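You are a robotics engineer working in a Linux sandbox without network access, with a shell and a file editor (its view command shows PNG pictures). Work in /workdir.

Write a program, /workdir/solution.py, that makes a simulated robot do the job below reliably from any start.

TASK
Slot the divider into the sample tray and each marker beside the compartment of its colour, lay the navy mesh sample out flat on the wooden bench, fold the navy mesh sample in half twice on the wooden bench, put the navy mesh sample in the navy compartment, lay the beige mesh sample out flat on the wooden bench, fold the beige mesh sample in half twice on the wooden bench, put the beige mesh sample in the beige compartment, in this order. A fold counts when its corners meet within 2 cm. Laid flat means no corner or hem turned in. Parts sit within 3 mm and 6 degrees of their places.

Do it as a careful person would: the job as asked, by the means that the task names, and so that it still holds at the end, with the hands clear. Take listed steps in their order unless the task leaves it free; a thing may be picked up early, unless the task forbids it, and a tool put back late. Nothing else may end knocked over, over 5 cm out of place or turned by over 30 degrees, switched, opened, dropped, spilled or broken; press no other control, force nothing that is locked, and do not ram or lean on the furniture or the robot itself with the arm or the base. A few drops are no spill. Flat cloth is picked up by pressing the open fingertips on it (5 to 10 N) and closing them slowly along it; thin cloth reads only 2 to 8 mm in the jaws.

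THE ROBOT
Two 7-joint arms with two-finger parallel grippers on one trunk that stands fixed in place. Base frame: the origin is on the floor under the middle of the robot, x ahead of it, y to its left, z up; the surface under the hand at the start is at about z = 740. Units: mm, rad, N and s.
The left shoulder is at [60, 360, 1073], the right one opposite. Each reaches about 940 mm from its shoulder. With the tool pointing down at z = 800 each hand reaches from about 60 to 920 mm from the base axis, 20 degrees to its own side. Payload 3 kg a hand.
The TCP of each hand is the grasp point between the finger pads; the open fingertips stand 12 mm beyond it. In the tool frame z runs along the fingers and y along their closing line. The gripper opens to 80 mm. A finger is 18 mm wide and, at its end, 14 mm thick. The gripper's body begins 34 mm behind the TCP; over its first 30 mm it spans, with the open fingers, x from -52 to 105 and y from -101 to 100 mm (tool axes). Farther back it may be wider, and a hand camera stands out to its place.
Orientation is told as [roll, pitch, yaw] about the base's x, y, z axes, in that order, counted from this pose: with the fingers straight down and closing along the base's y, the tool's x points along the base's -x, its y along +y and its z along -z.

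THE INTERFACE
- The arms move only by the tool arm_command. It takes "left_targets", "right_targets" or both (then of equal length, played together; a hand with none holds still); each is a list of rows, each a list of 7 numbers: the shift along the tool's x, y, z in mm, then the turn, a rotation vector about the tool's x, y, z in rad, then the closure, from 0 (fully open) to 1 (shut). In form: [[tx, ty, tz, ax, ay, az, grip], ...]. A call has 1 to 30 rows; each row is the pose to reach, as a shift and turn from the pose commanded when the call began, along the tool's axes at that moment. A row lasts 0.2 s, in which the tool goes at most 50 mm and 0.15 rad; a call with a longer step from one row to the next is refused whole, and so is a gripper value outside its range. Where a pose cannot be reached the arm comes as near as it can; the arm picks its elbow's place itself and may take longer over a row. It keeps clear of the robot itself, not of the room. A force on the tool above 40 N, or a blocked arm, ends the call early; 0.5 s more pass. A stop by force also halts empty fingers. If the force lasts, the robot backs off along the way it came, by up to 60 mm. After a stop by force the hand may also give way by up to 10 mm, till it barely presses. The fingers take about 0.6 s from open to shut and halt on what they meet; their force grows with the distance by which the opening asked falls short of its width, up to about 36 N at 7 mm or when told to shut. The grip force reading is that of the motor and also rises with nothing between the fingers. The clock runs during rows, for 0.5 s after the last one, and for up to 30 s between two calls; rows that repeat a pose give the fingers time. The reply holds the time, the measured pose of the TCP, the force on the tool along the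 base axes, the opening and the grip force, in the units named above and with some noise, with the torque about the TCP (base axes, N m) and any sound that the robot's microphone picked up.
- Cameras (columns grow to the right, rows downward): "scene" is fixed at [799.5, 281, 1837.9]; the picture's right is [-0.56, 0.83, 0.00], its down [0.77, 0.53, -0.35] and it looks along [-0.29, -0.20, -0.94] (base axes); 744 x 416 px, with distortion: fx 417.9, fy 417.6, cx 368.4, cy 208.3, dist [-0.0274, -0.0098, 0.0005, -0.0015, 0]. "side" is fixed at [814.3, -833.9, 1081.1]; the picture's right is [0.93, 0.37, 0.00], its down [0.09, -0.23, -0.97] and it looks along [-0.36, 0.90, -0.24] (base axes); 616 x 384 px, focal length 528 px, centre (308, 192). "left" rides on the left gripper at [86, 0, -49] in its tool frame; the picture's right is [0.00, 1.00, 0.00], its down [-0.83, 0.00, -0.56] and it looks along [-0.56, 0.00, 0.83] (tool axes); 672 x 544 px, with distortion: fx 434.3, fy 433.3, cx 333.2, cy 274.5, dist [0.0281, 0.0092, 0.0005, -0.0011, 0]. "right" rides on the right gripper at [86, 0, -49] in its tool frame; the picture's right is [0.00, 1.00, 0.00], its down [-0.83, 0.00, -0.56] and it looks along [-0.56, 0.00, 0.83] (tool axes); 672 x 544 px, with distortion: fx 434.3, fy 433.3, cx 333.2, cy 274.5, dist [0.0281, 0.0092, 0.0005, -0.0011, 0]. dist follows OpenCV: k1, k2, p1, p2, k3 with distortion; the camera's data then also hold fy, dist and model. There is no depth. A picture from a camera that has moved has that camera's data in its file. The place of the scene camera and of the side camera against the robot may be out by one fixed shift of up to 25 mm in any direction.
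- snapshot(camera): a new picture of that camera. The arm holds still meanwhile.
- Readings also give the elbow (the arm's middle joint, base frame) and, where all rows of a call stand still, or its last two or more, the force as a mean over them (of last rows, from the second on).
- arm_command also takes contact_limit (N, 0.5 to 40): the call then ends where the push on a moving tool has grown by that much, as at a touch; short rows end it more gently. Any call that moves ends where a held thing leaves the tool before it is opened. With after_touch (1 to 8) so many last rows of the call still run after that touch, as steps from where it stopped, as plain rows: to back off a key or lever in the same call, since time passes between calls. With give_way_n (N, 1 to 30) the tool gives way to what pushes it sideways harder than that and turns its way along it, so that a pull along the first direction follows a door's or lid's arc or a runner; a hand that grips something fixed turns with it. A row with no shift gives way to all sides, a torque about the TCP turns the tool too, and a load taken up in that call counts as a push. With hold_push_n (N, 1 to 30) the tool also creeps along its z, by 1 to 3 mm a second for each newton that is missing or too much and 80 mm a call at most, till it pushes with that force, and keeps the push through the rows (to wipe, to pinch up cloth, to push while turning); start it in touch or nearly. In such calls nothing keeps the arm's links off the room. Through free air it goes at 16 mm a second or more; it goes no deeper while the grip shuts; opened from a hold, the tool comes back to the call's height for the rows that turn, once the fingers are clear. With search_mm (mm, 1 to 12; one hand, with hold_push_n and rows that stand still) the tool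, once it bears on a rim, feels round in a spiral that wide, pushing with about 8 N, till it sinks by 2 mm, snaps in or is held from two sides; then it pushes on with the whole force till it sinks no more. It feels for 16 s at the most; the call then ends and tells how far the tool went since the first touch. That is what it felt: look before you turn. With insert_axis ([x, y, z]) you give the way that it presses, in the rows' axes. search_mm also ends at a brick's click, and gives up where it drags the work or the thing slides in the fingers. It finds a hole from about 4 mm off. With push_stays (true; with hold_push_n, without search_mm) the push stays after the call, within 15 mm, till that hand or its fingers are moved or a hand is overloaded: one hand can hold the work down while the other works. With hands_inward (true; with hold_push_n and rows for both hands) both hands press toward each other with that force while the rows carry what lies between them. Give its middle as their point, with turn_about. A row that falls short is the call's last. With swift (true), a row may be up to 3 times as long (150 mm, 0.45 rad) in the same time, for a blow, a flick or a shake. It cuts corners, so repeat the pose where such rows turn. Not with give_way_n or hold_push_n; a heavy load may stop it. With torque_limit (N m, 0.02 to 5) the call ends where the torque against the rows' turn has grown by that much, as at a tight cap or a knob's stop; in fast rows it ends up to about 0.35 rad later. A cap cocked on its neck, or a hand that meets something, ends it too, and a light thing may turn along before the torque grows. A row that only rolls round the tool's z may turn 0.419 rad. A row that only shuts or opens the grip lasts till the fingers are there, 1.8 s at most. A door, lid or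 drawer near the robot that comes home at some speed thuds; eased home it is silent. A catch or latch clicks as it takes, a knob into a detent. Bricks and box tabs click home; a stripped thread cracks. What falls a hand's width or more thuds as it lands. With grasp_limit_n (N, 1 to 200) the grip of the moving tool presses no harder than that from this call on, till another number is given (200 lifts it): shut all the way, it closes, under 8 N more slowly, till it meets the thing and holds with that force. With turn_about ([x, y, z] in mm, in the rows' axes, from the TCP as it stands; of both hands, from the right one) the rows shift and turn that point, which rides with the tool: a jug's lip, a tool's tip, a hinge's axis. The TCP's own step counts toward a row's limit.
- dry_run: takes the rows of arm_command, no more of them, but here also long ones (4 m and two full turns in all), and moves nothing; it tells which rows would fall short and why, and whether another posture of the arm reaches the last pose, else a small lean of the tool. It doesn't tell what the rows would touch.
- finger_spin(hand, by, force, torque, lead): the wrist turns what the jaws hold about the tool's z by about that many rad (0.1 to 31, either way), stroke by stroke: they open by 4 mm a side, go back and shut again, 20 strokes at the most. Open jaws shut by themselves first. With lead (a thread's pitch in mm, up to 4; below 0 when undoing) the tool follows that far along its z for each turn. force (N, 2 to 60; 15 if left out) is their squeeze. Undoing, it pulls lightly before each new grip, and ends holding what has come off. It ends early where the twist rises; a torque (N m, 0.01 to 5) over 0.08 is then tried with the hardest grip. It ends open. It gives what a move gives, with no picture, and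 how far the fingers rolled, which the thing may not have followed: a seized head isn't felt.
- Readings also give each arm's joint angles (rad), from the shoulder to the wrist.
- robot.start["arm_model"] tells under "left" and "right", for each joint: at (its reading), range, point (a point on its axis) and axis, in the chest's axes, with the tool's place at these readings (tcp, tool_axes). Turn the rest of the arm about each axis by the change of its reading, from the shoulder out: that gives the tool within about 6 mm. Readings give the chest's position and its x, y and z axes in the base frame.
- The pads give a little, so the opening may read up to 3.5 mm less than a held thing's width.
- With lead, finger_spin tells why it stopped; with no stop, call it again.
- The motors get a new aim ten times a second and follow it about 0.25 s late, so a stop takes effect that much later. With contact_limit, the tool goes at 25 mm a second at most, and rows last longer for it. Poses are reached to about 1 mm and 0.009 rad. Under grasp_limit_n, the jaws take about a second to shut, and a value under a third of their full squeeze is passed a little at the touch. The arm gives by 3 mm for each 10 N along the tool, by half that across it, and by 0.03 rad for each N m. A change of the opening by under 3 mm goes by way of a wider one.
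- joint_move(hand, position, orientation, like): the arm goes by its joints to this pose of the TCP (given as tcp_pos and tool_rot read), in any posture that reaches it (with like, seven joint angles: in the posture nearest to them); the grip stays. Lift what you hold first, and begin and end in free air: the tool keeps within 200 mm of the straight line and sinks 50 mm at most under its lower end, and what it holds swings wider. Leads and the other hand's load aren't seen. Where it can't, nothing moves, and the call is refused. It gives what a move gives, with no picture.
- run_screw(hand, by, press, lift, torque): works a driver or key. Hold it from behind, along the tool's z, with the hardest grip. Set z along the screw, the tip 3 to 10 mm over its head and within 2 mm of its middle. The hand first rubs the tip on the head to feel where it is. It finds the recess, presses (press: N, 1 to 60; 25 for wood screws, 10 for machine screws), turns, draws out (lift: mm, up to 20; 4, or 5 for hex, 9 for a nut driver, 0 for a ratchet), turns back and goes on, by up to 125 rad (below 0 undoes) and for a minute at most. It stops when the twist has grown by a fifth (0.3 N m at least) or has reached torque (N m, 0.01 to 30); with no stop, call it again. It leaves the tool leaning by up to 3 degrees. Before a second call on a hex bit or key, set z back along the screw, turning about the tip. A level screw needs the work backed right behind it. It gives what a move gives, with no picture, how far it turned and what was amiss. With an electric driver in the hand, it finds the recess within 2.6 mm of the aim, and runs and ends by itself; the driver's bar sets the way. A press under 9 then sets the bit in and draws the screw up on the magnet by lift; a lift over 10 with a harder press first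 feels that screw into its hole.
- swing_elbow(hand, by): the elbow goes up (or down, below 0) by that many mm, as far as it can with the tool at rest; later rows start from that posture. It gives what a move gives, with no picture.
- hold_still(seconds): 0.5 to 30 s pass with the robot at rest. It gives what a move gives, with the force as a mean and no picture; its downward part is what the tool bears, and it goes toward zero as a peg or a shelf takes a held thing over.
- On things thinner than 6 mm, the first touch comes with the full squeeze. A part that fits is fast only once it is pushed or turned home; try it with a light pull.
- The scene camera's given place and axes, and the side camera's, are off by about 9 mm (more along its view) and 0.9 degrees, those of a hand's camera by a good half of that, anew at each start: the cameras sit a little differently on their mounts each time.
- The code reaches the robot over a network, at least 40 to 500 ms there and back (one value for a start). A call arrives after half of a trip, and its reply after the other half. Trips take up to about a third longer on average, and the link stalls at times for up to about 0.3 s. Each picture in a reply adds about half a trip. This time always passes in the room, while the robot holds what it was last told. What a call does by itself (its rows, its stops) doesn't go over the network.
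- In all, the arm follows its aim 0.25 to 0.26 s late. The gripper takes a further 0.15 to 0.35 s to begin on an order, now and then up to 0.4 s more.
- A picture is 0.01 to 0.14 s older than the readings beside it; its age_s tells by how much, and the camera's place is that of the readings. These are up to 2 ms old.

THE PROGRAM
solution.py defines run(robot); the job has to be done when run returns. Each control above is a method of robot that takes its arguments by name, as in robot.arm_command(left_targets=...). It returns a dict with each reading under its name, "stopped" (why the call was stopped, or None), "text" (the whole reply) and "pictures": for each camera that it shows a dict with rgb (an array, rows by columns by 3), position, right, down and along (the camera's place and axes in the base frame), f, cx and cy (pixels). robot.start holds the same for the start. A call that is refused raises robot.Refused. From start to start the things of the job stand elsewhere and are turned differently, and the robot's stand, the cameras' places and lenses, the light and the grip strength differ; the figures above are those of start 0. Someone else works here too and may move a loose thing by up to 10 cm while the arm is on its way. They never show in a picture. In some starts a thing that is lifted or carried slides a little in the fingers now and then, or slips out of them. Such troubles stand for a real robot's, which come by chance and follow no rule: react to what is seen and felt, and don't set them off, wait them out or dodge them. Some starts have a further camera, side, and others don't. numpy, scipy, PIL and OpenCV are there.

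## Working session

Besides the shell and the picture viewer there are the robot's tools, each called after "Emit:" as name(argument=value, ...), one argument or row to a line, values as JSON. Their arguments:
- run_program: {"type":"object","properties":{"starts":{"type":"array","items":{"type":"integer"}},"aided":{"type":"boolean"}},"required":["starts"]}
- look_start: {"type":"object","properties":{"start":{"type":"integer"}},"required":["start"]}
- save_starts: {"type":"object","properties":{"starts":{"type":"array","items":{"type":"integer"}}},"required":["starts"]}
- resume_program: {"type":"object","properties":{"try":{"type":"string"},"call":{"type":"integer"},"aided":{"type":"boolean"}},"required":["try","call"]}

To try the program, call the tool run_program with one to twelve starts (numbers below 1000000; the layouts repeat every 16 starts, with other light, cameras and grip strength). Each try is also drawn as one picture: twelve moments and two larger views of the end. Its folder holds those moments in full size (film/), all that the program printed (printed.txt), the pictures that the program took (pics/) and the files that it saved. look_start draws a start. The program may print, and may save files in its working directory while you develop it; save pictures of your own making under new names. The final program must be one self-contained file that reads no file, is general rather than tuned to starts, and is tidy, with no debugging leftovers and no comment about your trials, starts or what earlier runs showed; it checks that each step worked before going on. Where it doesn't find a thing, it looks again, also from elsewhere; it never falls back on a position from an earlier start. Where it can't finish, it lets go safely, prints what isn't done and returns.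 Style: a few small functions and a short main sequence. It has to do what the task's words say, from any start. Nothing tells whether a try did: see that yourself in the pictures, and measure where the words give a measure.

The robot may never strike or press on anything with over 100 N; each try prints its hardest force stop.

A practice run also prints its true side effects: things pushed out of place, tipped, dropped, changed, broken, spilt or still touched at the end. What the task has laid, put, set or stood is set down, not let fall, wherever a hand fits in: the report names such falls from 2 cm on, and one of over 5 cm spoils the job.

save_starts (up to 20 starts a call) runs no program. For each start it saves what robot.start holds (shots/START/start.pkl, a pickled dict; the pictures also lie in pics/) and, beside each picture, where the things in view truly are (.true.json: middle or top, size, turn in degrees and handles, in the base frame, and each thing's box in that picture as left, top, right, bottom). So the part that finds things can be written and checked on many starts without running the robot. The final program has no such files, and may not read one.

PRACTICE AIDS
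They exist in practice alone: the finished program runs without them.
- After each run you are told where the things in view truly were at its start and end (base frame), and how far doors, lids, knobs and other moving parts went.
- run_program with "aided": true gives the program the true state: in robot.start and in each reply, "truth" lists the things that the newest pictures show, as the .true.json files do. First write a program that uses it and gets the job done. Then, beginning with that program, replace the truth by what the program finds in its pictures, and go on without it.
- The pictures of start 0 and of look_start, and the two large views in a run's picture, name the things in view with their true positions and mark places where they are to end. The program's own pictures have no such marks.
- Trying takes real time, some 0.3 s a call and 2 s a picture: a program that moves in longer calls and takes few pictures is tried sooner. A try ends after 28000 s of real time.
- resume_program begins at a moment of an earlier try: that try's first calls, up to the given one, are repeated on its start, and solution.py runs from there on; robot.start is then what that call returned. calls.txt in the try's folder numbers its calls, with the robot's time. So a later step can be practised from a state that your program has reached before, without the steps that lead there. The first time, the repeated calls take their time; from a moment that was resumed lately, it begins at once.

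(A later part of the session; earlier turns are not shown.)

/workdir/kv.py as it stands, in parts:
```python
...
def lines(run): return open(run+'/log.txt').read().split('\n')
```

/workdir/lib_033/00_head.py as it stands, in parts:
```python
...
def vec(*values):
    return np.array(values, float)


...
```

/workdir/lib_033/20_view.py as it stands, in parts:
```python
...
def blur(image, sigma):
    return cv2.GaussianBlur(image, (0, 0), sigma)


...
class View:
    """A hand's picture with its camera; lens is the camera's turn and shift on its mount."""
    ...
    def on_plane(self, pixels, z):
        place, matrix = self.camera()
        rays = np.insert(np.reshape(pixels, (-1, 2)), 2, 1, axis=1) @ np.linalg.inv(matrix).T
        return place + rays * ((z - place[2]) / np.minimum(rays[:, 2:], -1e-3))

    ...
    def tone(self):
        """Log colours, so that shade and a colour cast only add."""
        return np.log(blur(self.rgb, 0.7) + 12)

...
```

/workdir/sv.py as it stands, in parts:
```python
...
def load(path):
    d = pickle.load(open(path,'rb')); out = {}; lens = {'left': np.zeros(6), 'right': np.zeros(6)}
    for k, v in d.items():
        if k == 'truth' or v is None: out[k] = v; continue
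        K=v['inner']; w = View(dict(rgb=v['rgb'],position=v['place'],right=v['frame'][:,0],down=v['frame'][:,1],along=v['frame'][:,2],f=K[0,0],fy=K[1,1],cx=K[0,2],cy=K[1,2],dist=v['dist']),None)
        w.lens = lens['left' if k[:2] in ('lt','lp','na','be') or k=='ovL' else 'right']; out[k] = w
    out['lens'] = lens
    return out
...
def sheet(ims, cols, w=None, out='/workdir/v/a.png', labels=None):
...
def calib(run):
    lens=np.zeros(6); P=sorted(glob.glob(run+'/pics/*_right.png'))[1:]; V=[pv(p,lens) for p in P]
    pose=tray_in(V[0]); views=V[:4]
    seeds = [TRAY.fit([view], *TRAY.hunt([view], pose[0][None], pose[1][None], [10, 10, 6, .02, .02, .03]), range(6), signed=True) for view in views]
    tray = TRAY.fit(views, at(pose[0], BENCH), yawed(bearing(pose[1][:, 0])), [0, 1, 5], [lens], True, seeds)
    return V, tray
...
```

```bash
cd /workdir && cat sv.py; cat lib/60_cloth.py; for s in 208 210 213 221; do echo $s; grep -n -A16 DROPPED runs/036_start$s/log.txt | cut -c1-110 | grep -v joint | grep -v hold_; done
```

```text
import pickle, glob, sys, numpy as np, cv2
src = ''.join(open(f).read() for f in sorted(glob.glob('/workdir/lib/[0-8]*.py')))
exec(src); log = lambda *a: None
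def load(path):
    d = pickle.load(open(path,'rb')); out = {}; lens = {'left': np.zeros(6), 'right': np.zeros(6)}
    for k, v in d.items():
        if k == 'truth' or v is None: out[k] = v; continue
        K=v['inner']; w = View(dict(rgb=v['rgb'],position=v['place'],right=v['frame'][:,0],down=v['frame'][:,1],along=v['frame'][:,2],f=K[0,0],fy=K[1,1],cx=K[0,2],cy=K[1,2],dist=v['dist']),None)
        w.lens = lens['left' if k[:2] in ('lt','lp','na','be') or k=='ovL' else 'right']; out[k] = w
    out['lens'] = lens
    return out
SV = {int(p.split('start')[1].split('/')[0]): p for p in glob.glob('/workdir/runs/024_*/survey.pkl')}
def sheet(ims, cols, w=None, out='/workdir/v/a.png', labels=None):
    ims = [np.clip(i,0,255).astype(np.uint8) for i in ims]
    ims = [cv2.cvtColor(i, cv2.COLOR_GRAY2RGB) if i.ndim==2 else i for i in ims]
    if w: ims = [cv2.resize(i,(w,int(i.shape[0]*w/i.shape[1])),interpolation=cv2.INTER_AREA if w<i.shape[1] else cv2.INTER_CUBIC) for i in ims]
    H = max(i.shape[0] for i in ims); W = max(i.shape[1] for i in ims); rows = -(-len(ims)//cols)
    S = np.zeros((rows*H, cols*W, 3), np.uint8)
    for k,i in enumerate(ims):
        y,x = k//cols*H, k%cols*W; S[y:y+i.shape[0], x:x+i.shape[1]] = i
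        if labels: cv2.putText(S,str(labels[k]),(x+3,y+14),0,0.5,(255,0,0),1)
    cv2.imwrite(out, S[...,::-1])
def loadc(s):
    d=load(SV[s]); tray,lens=pickle.load(open('/workdir/calib.pkl','rb'))[s]
    for h in lens: d['lens'][h][:]=lens[h]
    d['tray']=tray
    return d
import json
def pv(path, lens):
    j=json.load(open(path[:-4]+'.json')); j=j.get('camera',j) if isinstance(j.get('camera'),dict) else j
    j['rgb']=cv2.imread(path)[...,::-1]; return View(j,lens)
def calib(run):
    lens=np.zeros(6); P=sorted(glob.glob(run+'/pics/*_right.png'))[1:]; V=[pv(p,lens) for p in P]
    pose=tray_in(V[0]); views=V[:4]
    seeds = [TRAY.fit([view], *TRAY.hunt([view], pose[0][None], pose[1][None], [10, 10, 6, .02, .02, .03]), range(6), signed=True) for view in views]
    tray = TRAY.fit(views, at(pose[0], BENCH), yawed(bearing(pose[1][:, 0])), [0, 1, 5], [lens], True, seeds)
    return V, tray
def draw(m):
    t=m.tone; im=np.clip((280*np.exp(t)-12)/(1+np.exp(t)),0,255); im=np.clip((im-im[m.seen].mean())*1.3+140,0,255).astype(np.uint8); im[~m.seen]//=3
    P=lambda p:(int(round(p[1]-m.origin[1])),int(round(p[0]-m.origin[0])))
    if m.area:
        for p in m.outline[::2]: im[P(p)[::-1]]=(255,0,0)
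    for c in m.corners:
        for l in c.legs: cv2.line(im,P(c.point),P(c.point+l*c.clear),(0,255,0),1)
        cv2.putText(im,str(int(c.clear)),P(c.point+c.legs.sum(0)*25),0,0.6,(255,255,0),2)
    return im
# ---------------------------------------------------------------- seeing the samples

LONG, SHORT = 378.0, 291.0      # a sample's hems
PITCH = 5.6                     # from thread to thread of its weave


def grown(mask, by):
    """A mask widened by so many pixels, or narrowed if that is below 0."""
    disc = cv2.getStructuringElement(cv2.MORPH_ELLIPSE, (2 * abs(by) + 1,) * 2)
    return (cv2.dilate if by > 0 else cv2.erode)(mask.astype(np.uint8), disc) > 0


def largest(mask):
    labels, _ = ndimage.label(mask)
    return mask & (labels == np.bincount(labels[mask], minlength=1).argmax())


def unit(direction):
    return heading(bearing(direction))


class Corner(NamedTuple):
    point: np.ndarray
    legs: np.ndarray        # along its two edges; the second is a quarter turn to the left of the first
    clear: float            # how far from the corner the cloth is smooth and its edges straight
    run: int                # its place along the outline, which runs anticlockwise
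    smooth: np.ndarray      # for each leg, whether a pinch along it would find smooth cloth


class Sample:
    """A mesh sample as one picture shows it, redrawn from straight above at a pixel for each millimetre."""

    def __init__(self, views, colour, centre, reach=330, z=BENCH + 3):
        self.views, view = views, views[0]
        self.origin, steps = vec(centre[0] - reach, centre[1] - reach, z), np.arange(2 * reach)
        pixels = view.pixels(self.origin + lattice(steps, steps, [0])).reshape(2 * reach, -1, 2).astype(np.float32)
        self.seen = view.shows(pixels)
        rgb = blur(view.rgb, 0.4 * view.inner[0, 0] / np.linalg.norm(view.place - at(centre, z)))
        rgb = np.clip(cv2.remap(rgb, pixels, None, cv2.INTER_CUBIC, borderMode=cv2.BORDER_REPLICATE), 0, 255)
        self.tone = np.log((rgb + 12) / (280 - rgb))
        self.weave, self.twist, bare = self.find_weave()
        blueness = blur(np.log((rgb[..., 2] + 12) / (rgb[..., 0] + 12)), 2)
        blue = blueness - np.median(blueness[bare] if bare.any() else blueness) > 0.4
        self.mask = self.find_mask(grown(blue, -2) if colour == "navy" else ~grown(blue, 6), bare | (blue != (colour == "navy")))
        self.area = self.mask.sum()
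        if self.area:
            ring = max(cv2.findContours(self.mask.astype(np.uint8), cv2.RETR_EXTERNAL, cv2.CHAIN_APPROX_NONE)[0], key=len)[:, 0]
            run = np.r_[0, np.cumsum(np.linalg.norm(np.diff(ring, axis=0), axis=1))]
            self.outline = self.origin + np.stack([np.interp(np.arange(run[-1]), run, k) for k in (ring[:, 1], ring[:, 0], 0 * run)], 1)
            self.middle = self.origin + [*ndimage.center_of_mass(self.mask), 0]
            self.whole = self.value(ndimage.binary_erosion(self.seen, iterations=12), self.outline).min() > 0.5
        self.corners = self.find_corners() if self.area > 2000 else []

    def value(self, image, points):
        return sample(image.astype(np.float32), (points - self.origin)[..., 1::-1])

    def box(self):
        """The least rectangle round the outline: its middle, its axes and its sides, the longer first."""
        middle, sides, degrees = cv2.minAreaRect(self.outline[:, :2].astype(np.float32))
        angle = wrap(np.radians(degrees) + (sides[0] < sides[1]) * np.pi / 2, np.pi, np.pi / 2)
        return at(middle, BENCH), heading(angle), heading(angle - np.pi / 2), max(sides), min(sides)

    def is_flat(self):
        """Whether it shows four corners, its hems at full length between them, its full area and no hump."""
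        corners = np.array([corner.point for corner in self.corners])
        if len(corners) != 4:
            return False
        hems = np.sort(np.linalg.norm(corners - np.roll(corners, 1, 0), axis=1))
        usual, highest = np.percentile(self.height[grown(self.mask, -4)], [50, 99.9])
        return np.abs(hems - [SHORT, SHORT, LONG, LONG]).max() < 16 and self.area > 0.97 * LONG * SHORT and highest < usual + 9

    def lifted(self, points, inward=0):
        """The true places of points of the drawing, going by the heights there or a step inward."""
        eye, z = self.views[0].camera()[0], self.value(self.height, points + inward)[..., None]
        return eye + (points - eye) * (z - eye[2]) / (self.origin[2] - eye[2])

    def top_corner(self, point, legs, below=np.inf):
        """The top layer's corner near a point: the innermost square step in the heights, down to less than below."""
        insets = np.arange(-25, 50)
        points, score = at(point, self.origin[2]) + lattice(insets, insets) @ legs, 3
        for leg, inward in (legs, legs[::-1]):
            lines = points[:, None, None] + np.arange(5, 36, 5)[:, None] * (leg + np.linspace(-0.24, 0.24, 7)[:, None, None] * inward)
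            outer, inner, deep = (self.value(self.height, lines + inward * step) for step in (-3, 3, 9))
            steps = np.clip(inner - outer - np.maximum(deep - inner, 0), -1, 3) * (outer < below)
            score = np.minimum(score, steps.mean(2).max(1))
        labels, count = ndimage.label(score.reshape(len(insets), -1) > 1.7)
        corners = [points[labels.ravel() == label + 1] for label in range(count)]
        corners = [near[near @ legs.sum(0) > (near @ legs.sum(0)).max() - 6].mean(0) for near in corners if len(near) > 4]
        corner = max(corners, key=lambda corner: corner @ legs.sum(0), default=None)
        return None if corner is None else self.lifted(corner, 6 * legs.sum(0))

    def long_hems(self):
        """Pairs of corners with a long hem between them; seen from that hem, the left one comes first."""
        return [(a, b) for a, b in zip(self.corners, self.corners[1:] + self.corners[:1])
                if -55 < (b.run - a.run) % len(self.outline) - LONG < 45 and a.smooth[0] and b.smooth[1]]

    def smooth(self, points, directions, reach):
        """Which of these lines, given by their middles, run over one layer of smooth cloth."""
        lines = points[:, None] + directions[:, None] * np.linspace(-reach, reach, 13)[:, None]
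        twist = np.hypot(*(self.value(part(4 * self.twist), lines).mean(1) for part in (np.cos, np.sin)))
        return (self.value(self.weave * self.mask, lines).min(1) > 2) & (twist > 0.8)

    def sweep_heights(self, levels):
        """How badly the pictures agree at each pixel, were the cloth at each of these heights."""
        eye, costs = self.views[0].camera()[0], []
        for z in levels:
            scale = (z - eye[2]) / (self.origin[2] - eye[2])
            plane = np.c_[[0, scale, 0], [scale, 0, 0], eye + (self.origin - eye) * scale]
            first, *others = (cv2.warpPerspective(view.detail, view.camera()[1] @ (plane - np.outer(view.camera()[0], UP)), self.mask.shape,
                                                  flags=cv2.WARP_INVERSE_MAP | cv2.INTER_CUBIC) for view in self.views)
            costs.append(blur(sum((other - first) ** 2 for other in others), 2))
        return np.array(costs)

    @cached_property
    def height(self):
        """The z of the cloth at each pixel."""
        levels = np.arange(BENCH - 8, BENCH + 76, 2)
        costs = self.sweep_heights(levels)
        best = costs.argmin(0).clip(1, len(levels) - 2)
        below, here, above = (np.take_along_axis(costs, best[None] + k, 0)[0] for k in (-1, 0, 1))
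        height = levels[best] + np.clip((below - above) / (below - 2 * here + above + 1e-6), -2, 2)
        return np.where(self.mask, cv2.medianBlur(height.astype(np.float32), 5), BENCH)

    def find_weave(self):
        """How clearly threads cross at each pixel, their direction up to a quarter turn, and where all is smooth."""
        grey = self.tone.mean(2)
        grey -= blur(grey, 2.5)
        x, y = np.indices(grey.shape, np.float32) * np.float32(2 * np.pi / PITCH)
        angles, waves = np.arange(12, dtype=np.float32) * np.float32(np.pi / 12), []
        for angle in angles:
            phase = x * np.cos(angle) + y * np.sin(angle)
            waves.append(np.hypot(blur(grey * np.cos(phase), 4), blur(grey * np.sin(phase), 4)))
        waves = np.array(waves)
        crossed, floor = np.minimum(waves[:6], waves[6:]), np.sort(waves, 0)[3]
        noise = np.percentile(floor[self.seen], 30)
        twist = np.angle(np.tensordot(np.exp(4j * angles[:6]), crossed ** 2, 1)) / 4
        return blur(crossed.max(0), 2) / (blur(floor, 3) + 1.3 * noise) * self.seen, twist, self.seen & (waves.max(0) < 5 * noise)

    def find_mask(self, coloured, other):
        """The largest woven patch of the right colour, out to the sharpest edge round it."""
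        woven = grown(grown(coloured & (self.weave > 3), -4), 4)
        patch = largest(ndimage.binary_fill_holes(grown(woven, 14)))
        inside = grown(patch, -14) & coloured
        outside = ~grown(patch, 10) | (other & ~grown(inside, 4)) | ~self.seen
        smooth = blur(self.tone, 1.6)
        slope = np.hypot(*(np.linalg.norm(np.gradient(smooth, axis=k), axis=2) for k in (0, 1)))
        cost = (np.sqrt(slope / slope.max()) * 60000).astype(np.uint16)
        return largest(flood(cost, grown(inside, -4), outside))

    def find_corners(self):
        """The square corners of the outline whose edges run with the weave."""
        ring, corners = self.outline, []
        ahead, behind = np.roll(ring, -25, 0) - ring, np.roll(ring, 25, 0) - ring
        bend = np.linalg.norm(ahead + behind, axis=1) * self.value(self.mask, ring + (ahead + behind) / 4)
        for i in np.flatnonzero((bend > 22) & (bend == ndimage.maximum_filter1d(bend, 50, mode="wrap"))):
            sides = [ring[(i + way * np.arange(6, 120)) % len(ring)] for way in (1, -1)]
            legs = np.array([unit(side[25:40].mean(0) - side[:15].mean(0)) for side in sides])
            normals = np.cross(UP, legs)[:, :2]
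            if abs(legs[0] @ legs[1]) > 0.3:
                continue
            point = at(np.linalg.solve(normals, [normal @ side[:30, :2].mean(0) for normal, side in zip(normals, sides)]), ring[0, 2])
            legs = np.array([heading(bearing(legs.sum(0)) + turn) for turn in (-np.pi / 4, np.pi / 4)])
            twist = self.twist[tuple((point + legs.sum(0) * 20 - self.origin)[:2].astype(int).clip(0, len(self.twist) - 1))]
            straight = [np.argmax(np.r_[abs(np.cross(leg, side - point)[:, 2]) > 3 + np.arange(114) / 8, True]) + 6
                        for leg, side in zip(legs, sides)]
            steps = lattice(*[np.arange(14, 120, 4)] * 2)
            rough = self.value(self.weave, point + steps @ legs) < 2
            clear = min(*straight, steps[rough].sum(1).min(initial=120))
            if abs(wrap(twist - bearing(legs[0]), np.pi / 2)) < 0.2 and clear > 40:
                smooth = self.smooth(point + [[40, 22], [22, 40]] @ legs, legs, 24)
                corners.append(Corner(self.lifted(point, 10 * legs.sum(0)) if self.views[1:] else point, legs, clear, i, smooth))
        return corners


def flood(cost, inside, outside):
    """Where the flood from inside arrives first, when both floods rise through the costs."""
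    for level in np.percentile(cost[~inside & ~outside], np.linspace(4, 100, 25)) if inside.any() else ():
        low = (cost <= level)
        for _ in range(6):
            inside = inside | (grown(inside, 1) & low & ~outside)
            outside = outside | (grown(outside, 1) & low & ~inside)
    return inside
208
51:DROPPED 0.77
52-  #40 arm_c 2s t=75  r [609.4, -214.6, 922.7] f[0.4, 0.9, -0.7] w0.3
55-  #43 snap right
58-  #46 snap right
61-  #49 snap right
62-divider 5 [0.85]
63-navy 5 [0.98]
64-beige 5 []
65-found navy [786.59, -103.21, 750.43] [0.14, 0.99, -0.09]
66-found divider [783.54, -267.61, 771.08] [-0.0, -0.95, 0.33]
210
51:DROPPED 0.619
52-  #40 arm_c 3s t=74  r [592.0, -305.5, 918.3] f[-0.1, -1.0, -0.7] w0.0
55-  #43 snap right
58-  #46 snap right
61-  #49 snap right
62-divider 5 [0.75]
63-navy 5 []
64-beige 5 []
65-found divider [736.26, -318.02, 768.25] [0.02, -0.92, 0.38]
213
51:DROPPED 0.573
52-  #40 arm_c 2s t=77  r [599.0, -291.9, 919.3] f[0.3, 0.6, 0.3] w0.0
55-  #43 snap right
58-  #46 snap right
61-  #49 snap right
62-divider 5 [0.67, -0.17, -0.24]
63-navy 5 [0.77, 0.74]
64-beige 5 []
65-found navy [663.6, -80.17, 767.8] [0.39, 0.05, 0.92]
66-found divider [471.95, -210.35, 762.08] [0.0, 0.0, 1.0]
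67-plan divider [45.0, 0.0, 9.0] [0.0, 0.0, -1.0] 0.349
221
51:DROPPED 0.446
52-  #40 arm_c 2s t=77  r [680.5, -307.7, 919.4] f[0.9, 0.0, -0.5] w0.0
55-  #43 snap right
58-  #46 snap right
61-  #49 snap right
62-divider 5 [-0.15]
63-divider 27 []
64-divider 16 [-0.24]
67-  #52 snap right
```

```bash
cd /workdir && cat lib/70_fold.py; cat exp/f1.py
```

```text
# ---------------------------------------------------------------- pinching cloth

P = dict(press=4, inward=18, sweep2=True, end2=12, bias2=8, yaw2=0, stow='corner', depth3=48, gap3=64, lean3=0.45, nudge=4)
SHUT = 1.2


class Pinch(NamedTuple):
    point: np.ndarray       # where the open fingers come down
    yaw: float
    gap: float
    slide: np.ndarray       # the hand moves by this while it shuts, so that the inner finger stays put
    corner: np.ndarray = None


def corner_pinch(corner, leg, yaw):
    """A pinch that closes along one leg of a corner, with the hand turned near to a yaw."""
    hem, side = corner.legs[leg], corner.legs[1 - leg]
    return Pinch(corner.point + 40 * hem + 15 * side, wrap(bearing(hem) - np.pi / 2, np.pi, yaw), 50, 19 * hem, corner.point)


def all_pinches(sample, missed):
    """Pinches at the corners and at smooth places near the outline, each with its worth; none near a missed one."""
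    pinches = [(100 + corner.clear, corner_pinch(corner, leg, 0)) for corner in sample.corners for leg in np.flatnonzero(corner.smooth)]
    spots = grid(sample.middle, 280, 14)
    depth = sample.value(ndimage.distance_transform_edt(sample.mask), spots)
    spots = spots[(depth > 22) & (depth < 60)]
    for yaw in np.arange(-3, 3) * np.pi / 6:
        smooth = spots[sample.smooth(spots, np.tile(heading(yaw + np.pi / 2), (len(spots), 1)), 38)]
        pinches += [(np.clip(4 * (BENCH + 20 - spot[2]), 0, 60), Pinch(spot, yaw, 56, np.zeros(3)))
                    for spot in (sample.lifted(smooth) if len(smooth) else ())]
    return [(worth, pinch) for worth, pinch in pinches if all(span(pinch.point, spot) > 35 for spot in missed)]


def bulk(yaw, direction):
    """How far a hand stands out from its TCP in a direction."""
    x, y, _ = direction @ tool(yaw)
    return max(101 * abs(y) + 52 * abs(x), 105 * x + 45 * abs(y))


def scoop(tip, inward, lean, gap):
    """The pose and gap of a hand that closes along inward and leans back, given its inner finger's tip."""
    axes = spin(np.cross(inward, UP) * lean) @ tool(wrap(bearing(inward) - np.pi / 2, np.pi))
    return tip - axes[:, 2] * TIP - axes[:, 1] * np.sign(axes[:, 1] @ inward) * gap / 2, axes, gap


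class Folder:
    """Lays out, folds and stows the samples, on the bare part of the bench to the left of the tray."""

    def __init__(self, cell):
        self.cell, self.arms = cell, cell.arms
        self.random = np.random.default_rng(0)
        rim = cell.tray[0] + lattice([-205, 205], [-155, 155], [0]) @ cell.tray[1].T
        self.side = rim[:, 1].max() + 245
        self.front = self.find_front(rim[:, 0].min())
        self.middle = vec(self.front + 207, self.side, BENCH)
        self.arms.parking["left"][:2] = self.front + 120, self.side + 440
        self.last_seen = {"navy": self.middle + [-30, 280, 0], "beige": self.middle + [260, 320, 0]}
        # An arm cannot fold tighter than 345 mm from its shoulder; nearer than that, the hands lean outward.
        aside = np.clip(self.arms.shoulder("left")[1] - abs(self.side) - 150, 0, 345)
        short = np.sqrt(345 ** 2 - aside ** 2) + self.arms.shoulder("left")[0] - self.front - 72
        self.lean = np.clip(short / 207, 0, 0.35)
        self.grips = {}
        log('zone', self.front, self.side, self.lean)

    def find_front(self, beyond):
        """The x of the bench's front edge: the first long line on the robot's side of a given x."""
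        line, xs = Shape([(vec(0, -300, 0), vec(0, 300, 0), UP, UP)], 8), np.arange(beyond - 15, beyond - 300, -1.0)
        for back in (0, 100, -60):
            view = self.arms.look("right", vec(beyond - back, self.side - 150, BENCH), 500, 0.05)
            if view:
                scores = line.score([view], *combine(lattice(xs, [self.side - 150], [BENCH]), yawed(np.arange(-3, 4) / 100)))
                scores = scores.reshape(len(xs), -1).max(1)
                if scores.max() > 0.55:
                    first = np.argmax(scores > 0.55)
                    return xs[first + scores[first:first + 6].argmax()]
        raise Trouble("the bench's edge was not found")

    def scan(self, colour, spot, distance, reach, yaw=0.0):
        """What pictures from above a spot show of a sample, or None."""
        hand = "left" if spot[1] > self.side - 60 else "right"
        self.arms.park(OTHER[hand])
        views = self.arms.scan(hand, spot, distance, 0.12, -SIDE[hand] * yaw)
        sample = views and Sample(views, colour, spot, reach, spot[2])
        if sample and sample.area > 2000:
            show(sample, colour)
            return sample
        return None

    def see(self, colour, distance=490, height=3):
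        """The whole sample from above; looks where it was last, then all over the bench."""
        spots = sorted(lattice((self.front + 150, self.front + 420), self.side + np.arange(-700, 400, 330), [BENCH]),
                       key=lambda spot: span(spot, self.last_seen[colour]))
        for spot in [self.last_seen[colour]] + spots:
            for far, yaw in ((distance, 0), (500, 0), (500, 1.3), (600, 0)):
                sample = self.scan(colour, at(spot, BENCH + height), far, 330, yaw)
                if not sample:
                    break
                spot = self.last_seen[colour] = sample.middle
                if sample.whole:
                    return sample
        raise Trouble(f"the {colour} sample was not found")

    def grip(self, yaw):
        return tool(yaw, self.lean * np.cos(yaw))

    def can_pinch(self, pinches):
        return all(pinch.point[0] - abs(np.sin(pinch.yaw)) * pinch.gap / 2 > self.front + 12
                   and self.arms.reaches(hand, at(pinch.point, z), self.grip(pinch.yaw))
                   for hand, pinch in pinches.items() for z in (BENCH + TIP, BENCH + 130))

    def holding(self):
        return [hand for hand in HANDS if self.arms.gap[hand] < SHUT + 0.1 and SHUT + 1 < self.arms.width(hand) < 22]

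    def still_there(self, hand, pinch, colour):
        """Whether a look from just above shows the cloth where it is to be pinched."""
        near = Sample([self.arms.photo(hand)], colour, pinch.point, 130, pinch.point[2])
        if pinch.corner is None:
            return near.value(near.mask, grid(pinch.point, 20, 10)).mean() > 0.3
        log('still', hand, near.area and np.linalg.norm(near.outline - pinch.corner, axis=1).min())
        return near.area and np.linalg.norm(near.outline - pinch.corner, axis=1).min() < 15

    def pinch(self, pinches, colour):
        """Presses the open fingertips on the cloth and closes them along it; tells whether every hand holds it."""
        arms, between = self.arms, np.mean([pinch.point for pinch in pinches.values()], 0)
        for hand in HANDS:
            if hand not in pinches or any(span(arms.pos(hand), pinches[other].point) < 300 for other in pinches if other != hand):
                arms.park(hand)
        axes = {hand: self.grip(pinch.yaw) for hand, pinch in pinches.items()}
        for hand, pinch in pinches.items():
            if not any(arms.travel(hand, at(pinch.point + (pinch.point - between) * spread + [30, 0, 0], BENCH + 220), axes[hand])
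                       for spread in (0.35, 0)):
                return False

        def over(height):
            return {hand: at(pinch.point, BENCH + height) - axes[hand][:, 2] * TIP for hand, pinch in pinches.items()}

        arms.glide({hand: [(pos, axes[hand], 80)] for hand, pos in over(120).items()})
        if not all(self.still_there(hand, pinch, colour) for hand, pinch in pinches.items()):
            return False
        arms.glide({hand: [(pos, axes[hand], pinches[hand].gap)] for hand, pos in over(33).items()}, step=20)
        arms.glide({hand: [(pos, axes[hand])] for hand, pos in over(5 + 9 * self.lean).items()}, step=5, contact_limit=4)
        arms.glide({hand: [(None,)] for hand in pinches}, rows=4, hold_push_n=6)
        arms.glide({hand: [(arms.pos(hand) + pinch.slide, None, SHUT)] for hand, pinch in pinches.items()}, rows=14, hold_push_n=6)
        log('pinched', [arms.width(hand) for hand in pinches], [arms.pos(hand).round().tolist() for hand in pinches])
        if set(self.holding()) == set(pinches):
            return True
        self.release(pinches)
        return False

    def release(self, hands, gap=50):
        """Opens the fingers and lifts the hands off."""
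        arms = self.arms
        arms.glide({hand: [(None, None, gap)] for hand in hands})
        arms.glide({hand: [(arms.pos(hand) + UP * 30,), (arms.pos(hand) + UP * 170, None, 80)] for hand in hands}, step=25)

    def set_down(self):
        """Lays the sample on the bench from wherever the hands hold it, and lets go."""
        arms = self.arms
        for goal in (self.middle + [150, 0, 0], self.middle, None, None):
            hands = self.holding()
            for hand in HANDS:
                if hand not in hands and arms.gap[hand] < 40:
                    arms.move(hand, gap=80)
                    arms.park(hand)
            if not hands:
                return
            between = np.mean([arms.pos(hand) for hand in hands], 0)
            shift = at(between if goal is None else goal, BENCH + 32) - between
            if arms.glide({hand: [(arms.pos(hand) + shift * [0.8, 0.8, 0.5],), (arms.pos(hand) + shift,)] for hand in hands}, step=25) \
                    and all(arms.pos(hand)[2] < BENCH + 45 for hand in hands):
                break
        self.release(hands)

    # ------------------------------------------------------------ both hands together

    def width(self):
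        return span(self.arms.pos("left"), self.arms.pos("right"))

    def sweep(self, way, width, aside=0, step=32, **options):
        """Takes both hands, side by side, through places given from the middle of the bare place, outward and up."""
        self.arms.glide({hand: [(self.middle + [x, aside + SIDE[hand] * width / 2, z], self.grips[hand]) for x, z in way] for hand in HANDS},
                        step=step, **options)
        return len(self.holding()) == 2 and all(abs(self.arms.pos(hand)[2] - BENCH - way[-1][1]) < 12 for hand in HANDS)

    def hang(self, pinches, place, aside=0):
        """Lifts the cloth in both hands and draws it taut; returns how far apart they are then, or 0 if one lost it."""
        arms, width = self.arms, self.width()
        start, angle = (arms.pos("left") + arms.pos("right")) / 2, bearing(arms.pos("left") - arms.pos("right"))
        shift, turn, ways = self.middle + [place[0], aside, place[1]] - start, wrap(np.pi / 2 - angle), {}
        for hand, pinch in pinches.items():
            yaw = 0 if abs(pinch.yaw + turn) < 0.5 else pinch.yaw + turn
            ways[hand] = [(start + shift * [u, u, rise] + heading(angle + turn * u) * SIDE[hand] * width / 2,
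                           spin([0, self.lean * u, 0]) @ tool(pinch.yaw + (yaw - pinch.yaw) * u, self.lean * np.cos(pinch.yaw) * (1 - u)))
                          for u, rise in ((0, 0.1), (0.3, 0.45), (0.65, 0.8), (1, 1))]
            self.grips[hand] = ways[hand][-1][1]
        held = arms.glide(ways, step=32) and len(self.holding()) == 2 and self.sweep([place], 470, aside, step=4, contact_limit=2.5)
        log('taut', held, width, self.width())
        return self.width() - 6 if held else 0

    def land(self, middle, along, forward, width):
        """Sets a long hem down: inward, so that the corners trail outward, then by the pinch in reverse."""
        arms, axes = self.arms, self.grip(bearing(along) - np.pi / 2)

        def pose(hand, half, height, short=0):
            return at(middle + along * SIDE[hand] * half - forward * short, BENCH + height) - axes[:, 2] * TIP, axes

        half = width / 2 - P['inward']
        arms.glide({hand: [pose(hand, width / 2 + 2, 40, 14), pose(hand, half, 16, 2), pose(hand, half, 11)] for hand in HANDS}, step=10)
        arms.glide({hand: [(None,)] for hand in HANDS}, rows=4, hold_push_n=P['press'])
        arms.glide({hand: [(at(pose(hand, LONG / 2 - 38, 0)[0], arms.pos(hand)[2]), None, 50)] for hand in HANDS}, rows=12, hold_push_n=P['press'])
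        self.release(HANDS)

    # ------------------------------------------------------------ laying flat

    def hem_pinches(self, sample, ways, missed=()):
        """Pinches for the ends of a long hem, and the first of these ways (1 is outward) that it can be laid by it."""
        for way in ways:
            for a, b in sample.long_hems():
                (left, left_leg), (right, right_leg) = [(a, 0), (b, 1)][::-way]
                yaw = wrap(bearing(left.point - right.point) - np.pi / 2)
                pinches = {"left": corner_pinch(left, left_leg, yaw), "right": corner_pinch(right, right_leg, yaw)}
                fresh = all(sum(span(pinch.point, spot) < 20 for spot in missed) < 2 for pinch in pinches.values())
                if abs(yaw) < 1.6 and fresh and self.can_pinch(pinches):
                    return pinches, way
        return None, 0

    def wide_pinches(self, sample, missed, whim):
        """Pinches far apart for both hands, at corners as far as there are any, or None."""
        choices = all_pinches(sample, missed)
        if not choices:
            return None
        points = np.array([pinch.point for _, pinch in choices])
        worths = [worth for worth, _ in choices] + whim * np.sin(points @ heading(self.random.uniform(0, 7)) / 40 + self.random.uniform(0, 7))
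        scores = (np.linalg.norm(points - points[:, None], axis=2) + worths + worths[:, None]) * (points[:, None, 1] > points[:, 1])
        far = {hand: [] for hand in HANDS}
        for index in np.argsort(-scores, None)[:6000]:
            pair = dict(zip(HANDS, (choices[k][1] for k in divmod(index, len(choices)))))
            across = unit(pair["left"].point - pair["right"].point)
            pair = {hand: pinch._replace(yaw=wrap(pinch.yaw, np.pi, bearing(across) - np.pi / 2 - 0.6 * SIDE[hand]))
                    for hand, pinch in pair.items()}
            room = span(*(pinch.point + pinch.slide for pinch in pair.values()))
            if (room > 12 + sum(bulk(pinch.yaw, -SIDE[hand] * across) for hand, pinch in pair.items())
                    and all(span(pinch.point, spot) > 12 for hand, pinch in pair.items() for spot in far[hand])):
                failing = [hand for hand in HANDS if not self.can_pinch({hand: pair[hand]})]
                if not failing:
                    return pair
                far[failing[0]].append(pair[failing[0]].point)
        return None

    def drag(self, sample, colour, missed):
        """Draws the sample by one hand onto the bare place; one that is there or folded is first lifted till it hangs."""
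        arms, way = self.arms, self.middle - sample.middle
        low = span(way) > 330 and sample.area > 42000
        way = unit(way) if span(way) > 150 else heading(self.random.choice([-1, 1]) * np.pi / 2)
        goal = at(self.middle + way * [100, 170, 0], BENCH + 28)
        for _, pinch in sorted(all_pinches(sample, missed), key=lambda choice: -choice[1].point @ way * low - choice[0])[:60]:
            for hand in sorted(HANDS, key=lambda hand: span(arms.shoulder(hand), pinch.point)):
                if self.can_pinch({hand: pinch}) and arms.reaches(hand, goal, self.grip(pinch.yaw)):
                    log('drag', hand, low, pinch.point, goal)
                    if not self.pinch({hand: pinch}, colour):
                        return [pinch.point]
                    start = arms.pos(hand)
                    middle = [start + UP * 20, at((start + goal) / 2, BENCH + 70)] if low else \
                        [start + UP * 300, at(self.middle - way * [60, 190, 0], BENCH + 420)]
                    if arms.glide({hand: [(pos,) for pos in (*middle, goal)]}, step=30) and arms.pos(hand)[2] < BENCH + 45:
                        self.release([hand])
                    self.set_down()
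                    self.last_seen[colour] = self.middle
                    return []
        raise Trouble(f"the {colour} sample is out of reach")

    def lay_flat(self, colour):
        """Spreads the sample out; returns the pinches for the hem by which it can be folded."""
        way, missed, spreads = 1, [], 0
        for _ in range(14):
            sample = self.see(colour)
            near, _ = self.hem_pinches(sample, [-1], missed)
            if near and sample.is_flat() and span(sample.middle, self.middle) < 120:
                return near
            hem, way = self.hem_pinches(sample, [-way, way] if way else [-1, 1], missed)
            pinches = hem or (span(sample.middle, self.middle) < 330 and spreads % 4 < 3 and self.wide_pinches(sample, missed, 25 * (spreads % 4)))
            log('lay', 'hem' if hem else 'wide' if pinches else 'drag', way)
            if not pinches:
                missed, spreads = missed + self.drag(sample, colour, missed), 0
            elif self.pinch(pinches, colour):
                width = self.hang(pinches, (-175 * way, 350) if hem else (-140, 390))
                if hem and abs(width - (LONG - 115)) < 22:
                    if self.sweep([(way * x, z) for x, z in ((-175, 320), (-145, 280), (10, 130), (110, 60))], width):
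                        self.land(self.middle + [135 * way, 0, 0], vec(0, 1, 0), vec(way, 0, 0), width)
                elif width and self.sweep([(-170, 380), (-175, 320), (-100, 240), (40, 110), (155, 32)], width - 4):
                    self.release(HANDS)
                self.set_down()
                self.last_seen[colour], missed, spreads = self.middle, [], spreads + (not hem)
            else:
                missed += [pinches[hand].point for hand in (HANDS if hem else [self.random.choice(HANDS)])]
        raise Trouble(f"the {colour} sample would not lie flat")

    # ------------------------------------------------------------ folding

    def corner_below(self, hand, colour):
        """The corner of the lower half that lies before a hand, or None."""
        spot = at(self.arms.pos(hand) + [-55, 50 * SIDE[hand], 0], BENCH + 3)
        near = Sample([self.arms.photo(hand)], colour, spot, 130)
        corners = [corner for corner in near.corners if span(corner.point, spot) < 55 and corner.legs.sum(0) @ [1, -SIDE[hand], 0] > 1.9]
        log('below', hand, [(corner.point - spot)[:2].round().tolist() for corner in corners])
        return min(corners, key=lambda corner: corner.point[0]).point if corners else None

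    def fold_first(self, colour, hem):
        """Hangs the flat sample by its near hem, lays the lower half out and brings the hem back over it.

        Returns the lower half's corners, the left one first, or None.
        """
        if not self.pinch(hem, colour):
            return None
        width = self.hang(hem, (-130, 310), 50)
        self.last_seen[colour] = self.middle + [50, 50, 0]
        if width and self.sweep([(-100, 305), (-50, 260), (75, 155), (60, 125), (25, 85)], width, 50, step=28):
            below = [self.corner_below(hand, colour) for hand in HANDS]
            if all(corner is not None for corner in below) and abs(span(*below) - LONG) < 15:
                along = unit(below[0] - below[1])
                across = np.cross(along, UP)
                self.land(np.mean(below, 0) + across * 15, along, -across, width)
                log('fold1', width, span(*below), *below)
                return below
            if self.sweep([(175, 320), (145, 280), (-10, 130), (-110, 60)], width):
                self.land(self.middle - [135, 0, 0], vec(0, 1, 0), vec(-1, 0, 0), width)
        self.set_down()
        return None

    def offset(self, colour, lower, legs, layers):
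        """Looks at a corner of a fold: returns the top layer's corner, the way to the lowest one's, and the highest hump."""
        near = self.scan(colour, at(lower + legs.sum(0) * 20, BENCH + 3.6 * layers), 230, 110)
        if not near:
            return None
        level = np.percentile(near.height[grown(near.mask, -25)], 20) if grown(near.mask, -25).any() else 0
        top = near.top_corner(lower, legs, level - 1.5 if layers == 2 else np.inf)
        if top is None:
            log('offset none')
            return None
        rim = (near.lifted(near.outline, 5 * legs.sum(0)) - top) @ legs.T
        beyond = -vec(*(np.median(rim[(abs(rim[:, 1 - k] - 20) < 10) & (rim[:, k] < 25), k]) for k in (0, 1)))
        expected = (top - lower) @ legs.T
        inset = np.where(beyond > 3.5, beyond, np.minimum(beyond, expected))
        hump = near.value(near.height, top + lattice(*[np.arange(4, 50, 4)] * 2) @ legs).max() - level
        log('offset', layers, 's%02d' % NSHOW[0], 'beyond', beyond.round(), 'exp', expected.round(), 'hump', round(hump), 'z', round(top[2] - BENCH), round(level - BENCH))
        return (top, -inset @ legs, hump) if np.isfinite(inset).all() else None

    def nudge(self, point, shift):
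        """Slides the top layer at a point along under a fingertip."""
        arms, hand = self.arms, "left" if point[1] > self.side - 60 else "right"
        axes = self.grip(0)
        pos = at(point, BENCH) - axes[:, 2] * TIP
        if arms.travel(hand, pos + UP * 130, axes):
            arms.move(hand, pos + UP * 36, axes, 2, step=20)
            arms.touch(hand, pos + UP * 5, axes, limit=2)
            arms.move(hand, rows=3, hold_push_n=P['nudge'])
            arms.shift(hand, shift, step=3, hold_push_n=P['nudge'])
            arms.shift(hand, UP * 25, step=8)
            arms.move(hand, arms.pos(hand) + UP * 110, gap=80)
        log('nudged', shift[:2].round())

    def square_up(self, colour, lower, legs, layers):
        """Nudges the top corner of a fold onto the lowest; returns where that lies and how far apart they stay."""
        for tries_left in (2, 1, 0):
            found = self.offset(colour, lower, legs, layers)
            if layers == 4: oblique(self, colour, lower)
            if not found:
                return lower, np.inf
            top, shift, hump = found
            lower = top + shift
            if span(shift) < 7 or span(shift) > 40 or not tries_left:
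                return lower, span(shift) + 100 * (hump > 12)
            self.nudge(top + 17 * legs.sum(0), shift)

    def gather(self, hand, tip, inward, gap, leans):
        """One finger holds folded cloth down while the other sweeps its edge in; returns the tip's place, or None."""
        arms = self.arms
        arms.park(OTHER[hand])
        if not arms.travel(hand, *scoop(tip + UP * 140, inward, leans[0], gap)[:2]):
            return None
        arms.move(hand, *scoop(tip + UP * 35, inward, leans[0], gap), step=20)
        arms.touch(hand, *scoop(tip - UP * 3, inward, leans[0], gap)[:2], limit=3)
        arms.move(hand, rows=4, hold_push_n=5)
        tip = tip + UP * (arms.pos(hand) - scoop(tip, inward, leans[0], gap)[0])[2]
        arms.glide({hand: [scoop(tip, inward, lean, opening) for lean, opening in np.linspace((leans[0], gap), (leans[1], 16), 4)[1:]]},
                   rows=5, hold_push_n=5)
        arms.move(hand, gap=SHUT)
        arms.photo(hand)
        log('gathered', arms.width(hand), tip[2] - BENCH)
        if self.holding():
            return tip
        self.release([hand])
        return None

    def fold_second(self, colour, left, right):
        """Lays the left half of the strip, whose open corners are given, over its right half."""
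        arms, along = self.arms, unit(right - left)
        across = np.cross(UP, along)
        if P['sweep2']:
            start = self.gather("left", at(left + across * 68 + along * 42, BENCH + 8), along, 58, (0.1, 0.3))
            end = right + across * (68 + P['bias2']) - along * (42 + P['end2'])
        else:
            start = self.pinch({"left": Pinch(at(left + across * 72 + along * 44, BENCH + 7), bearing(across), 64, along * 28)}, colour) or None
            start = start and arms.pos("left") - UP * TIP
            end = right + across * (72 + P['bias2']) - along * (58 + P['end2'])
        if start is None:
            return False
        way = ((.03, 35), (.12, 85), (.28, 125), (.48, 135), (.66, 100), (.82, 55), (.92, 36), (1, 30))
        arms.glide({"left": [scoop(at(start + (end - start) * u, start[2] + z), yawed(P['yaw2'] * u) @ along, 0.3 * P['sweep2'] * max(0, 1 - 4 * u), 6)[:2]
                              for u, z in way]}, step=25)
        log('fold2', arms.width("left"))
        if arms.pos("left")[2] > BENCH + 70:
            self.set_down()
            return False
        self.release(["left"], 72)
        self.last_seen[colour] = right + across * 75 - along * 95
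        return True

    def stow(self, colour, corner, legs):
        """Gathers the folded sample's open corner in the jaws and lays it into its compartment."""
        arms = self.arms
        self.cell.check_tray()
        centre, frame = self.cell.tray
        size, home = vec(150, 188), frame.T[:2] * np.sign(frame[0, 0])
        edge, inward = (vec(0, 0), size / span(size)) if P['stow'] == 'corner' else (vec(P['stow'], 0), vec(0, 1))
        hold = edge + inward * P['depth3']
        tip = self.gather("right", at(corner + hold @ legs, BENCH + 15), inward @ legs, P['gap3'], (0.2, P['lean3']))
        if tip is None:
            return None
        corner = at(centre + frame @ COMPARTMENT[colour], BENCH + 6) - size / 2 @ home
        hang, end = (size - hold) @ inward, corner + (hold - 4 * inward) @ home
        way = [scoop(tip + inward @ legs * s + UP * z, inward @ legs, lean, 11) for s, z, lean in ((5, 30, P['lean3']), (40, 110, 0), (60, hang + 70, 0))]
        way += [scoop(end + inward @ home * (hang - 5) + UP * (hang + z), inward @ home, 0, 11) for z in (70, 15)]
        arms.glide({"right": [pose[:2] for pose in way]}, step=28)
        arms.glide({"right": [scoop(end + inward @ home * s * hang + UP * (26 + z * hang), inward @ home, 0, 11)[:2]
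                              for s, z in ((.7, .65), (.35, .32), (.08, .08), (0, 0))]}, step=18)
        log('stow', arms.width('right'))
        arms.photo("right")
        self.release(["right"], 40)
        self.last_seen[colour] = corner + size / 2 @ home
        return corner, home
def run(robot):
    global LIMIT; LIMIT = 3300
    robot = Spy(robot); c = Cell(robot); n = startno() % 16
    try:
        c.survey_tray(); c.survey_left(); c.slot('divider',['navy','beige']); c.slot('navy',['beige']); c.slot('beige',[]); log('rigid done', time.time()-robot.t0)
        f = Folder(c)
        for k, colour in enumerate(('navy','beige')):
            P.update(sweep2=(n + k) % 3 > 0, stow=('corner', 75, 'corner', 50)[(n + 2 * (n // 4) + k) % 4]); log('P', P['sweep2'], P['stow'])
            for _ in range(3):
                below = f.fold_first(colour, f.lay_flat(colour))
                if below is None: log('FAIL1'); continue
                along = unit(below[0] - below[1]); across = np.cross(along, UP)
                (left, e1), (right, e2) = [f.square_up(colour, p, np.array([across, -sg * along]), 2) for p, sg in zip(below, (1, -1))]
                log('STRIP', e1, e2, time.time()-robot.t0)
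                if max(e1, e2) > 20: continue
                if not f.fold_second(colour, left, right): log('FAIL2'); continue
                f.see(colour, 300, 14)
                legs = np.array([across, along]); corner, e = f.square_up(colour, right, legs, 4); log('STACK', e, time.time()-robot.t0)
                if e > 140: continue
                got = f.stow(colour, corner, legs)
                if got is None: log('FAIL3'); continue
                f.see(colour, 300, 20); f.offset(colour, *got, 5.7); oblique(f, colour, got[0]); log('STOWED', time.time()-robot.t0)
                break
    except Trouble as e: log('TROUBLE', e)
```

```bash
cd /workdir && cat > t6.py <<'EOF'
exec(open('kv.py').read()); import time, pickle
D={}
for s in (208,210,213,221):
    run=f'runs/036_start{s}'; V,tray=calib(run); L=lines(run); i=[k for k,l in enumerate(L) if 'DROPPED' in l][0]
    n=sum(' snap right' in l for l in L[:i]); D[s]=([dict(rgb=v.rgb.astype(np.uint8),place=v.place,frame=v.frame,inner=v.inner,lens=v.lens.copy()) for v in V[n:n+3]],tray,V[n].on_plane(V[n].inner[:2,2]-[0,55],740)[0])
V,tray=calib('runs/034_start46'); D[46]=([dict(rgb=v.rgb.astype(np.uint8),place=v.place,frame=v.frame,inner=v.inner,lens=v.lens.copy()) for v in V[8:11]],tray,vec(686,-250,740))
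pickle.dump(D,open('drop.pkl','wb'))
EOF
python3 t6.py; cat > t7.py <<'EOF'
exec(open('kv.py').read()); import time, pickle
def mkv(v):
    K=v['inner']; return View(dict(rgb=v['rgb'],position=v['place'],right=v['frame'][:,0],down=v['frame'][:,1],along=v['frame'][:,2],f=K[0,0],fy=K[1,1],cx=K[0,2],cy=K[1,2]),v['lens'])
D={s:([mkv(v) for v in d[0]],d[1],d[2]) for s,d in pickle.load(open('drop.pkl','rb')).items()}
EOF
cat > t8.py <<'EOF'
exec(open('t7.py').read())
ims=[]
for s,(V,tray,spot) in D.items():
    v=V[0]; c=(slice(70,400),slice(110,560))
    ims+=[v.rgb[c],np.clip(128+100*v.light,0,255)[c],np.clip(128+250*v.blue,0,255)[c]]
sheet(ims,3,400)
EOF
python3 t8.py
```

```text
(no output)
```

View /workdir/v/a.png

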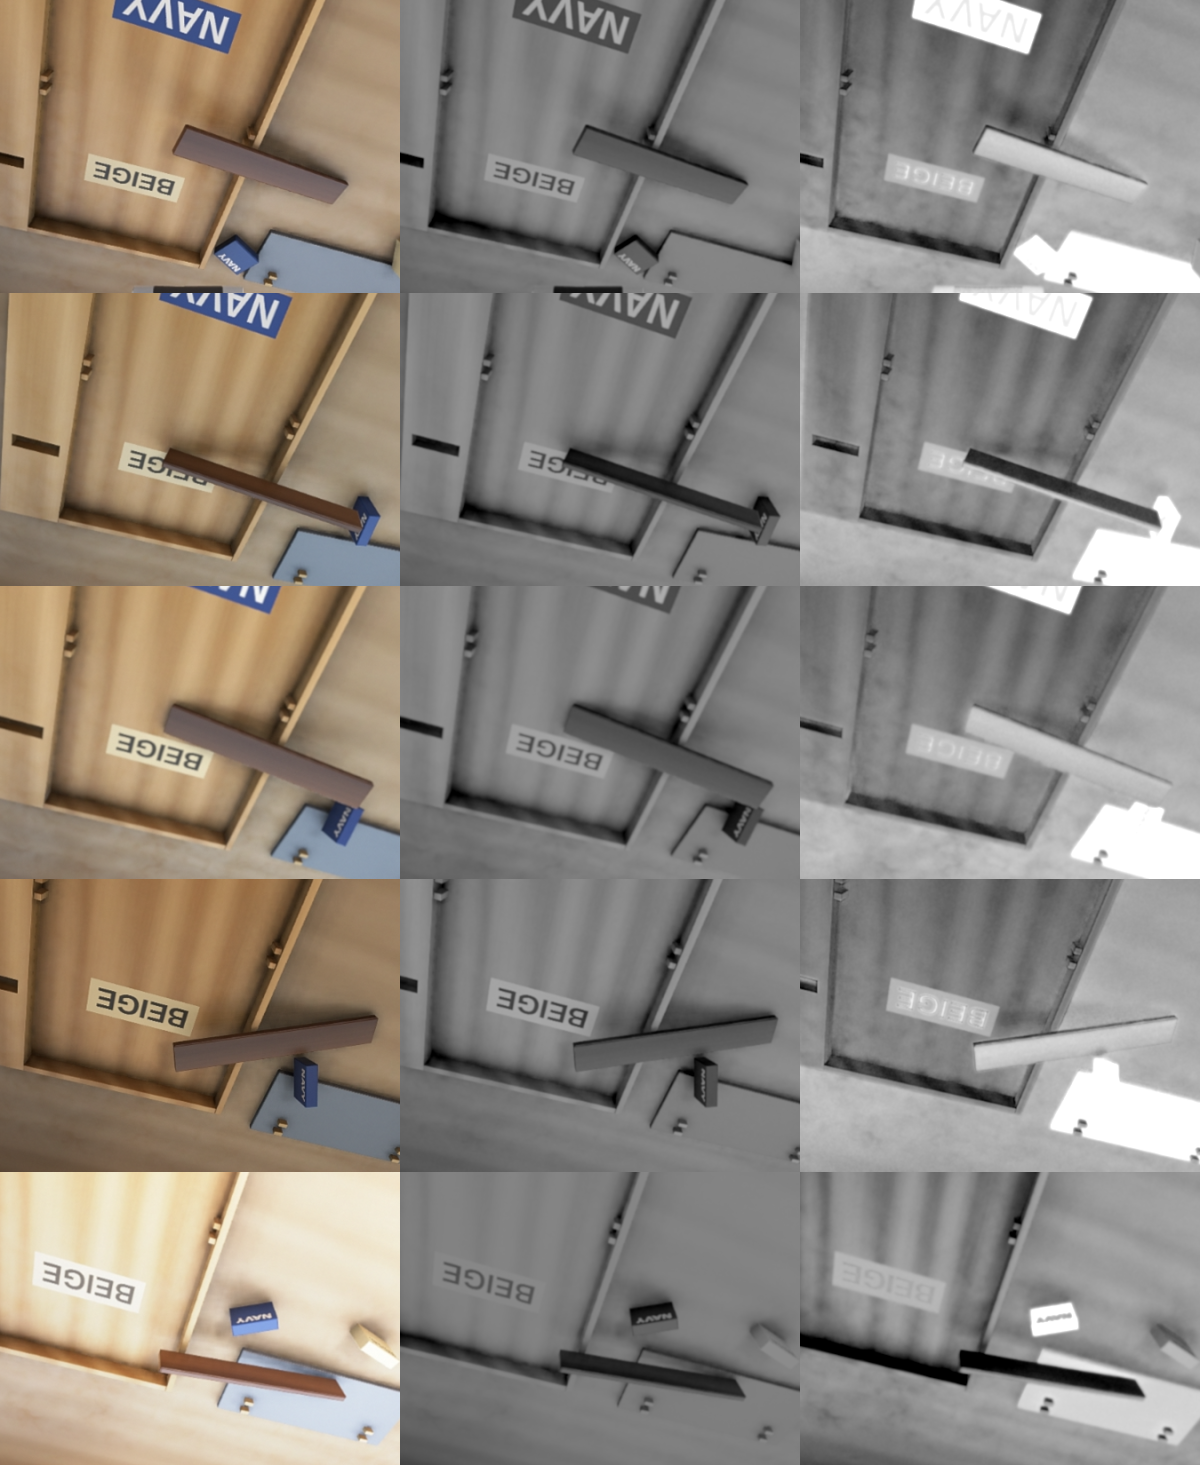

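```bash
cd /workdir && cat > t8.py <<'EOF'
exec(open('t7.py').read())
ims=[]
def mag(v):
    m=blur(v.tone@vec(1,-2,1).astype(np.float32),1); return m-np.median(m[:400])
for s,(V,tray,spot) in D.items():
    c=(slice(70,400),slice(110,560))
    ims+=[np.clip(100+500*mag(v),0,255)[c] for v in V[:2]]
for run in ('036_start114','036_start118','036_start3','036_start9','036_start12'):
    V,tray=calib('runs/'+run); ims+=[np.clip(100+500*mag(v),0,255)[c] for v in V[4:6]]
sheet(ims,4,300)
EOF
python3 t8.py
```

```text
(no output)
```

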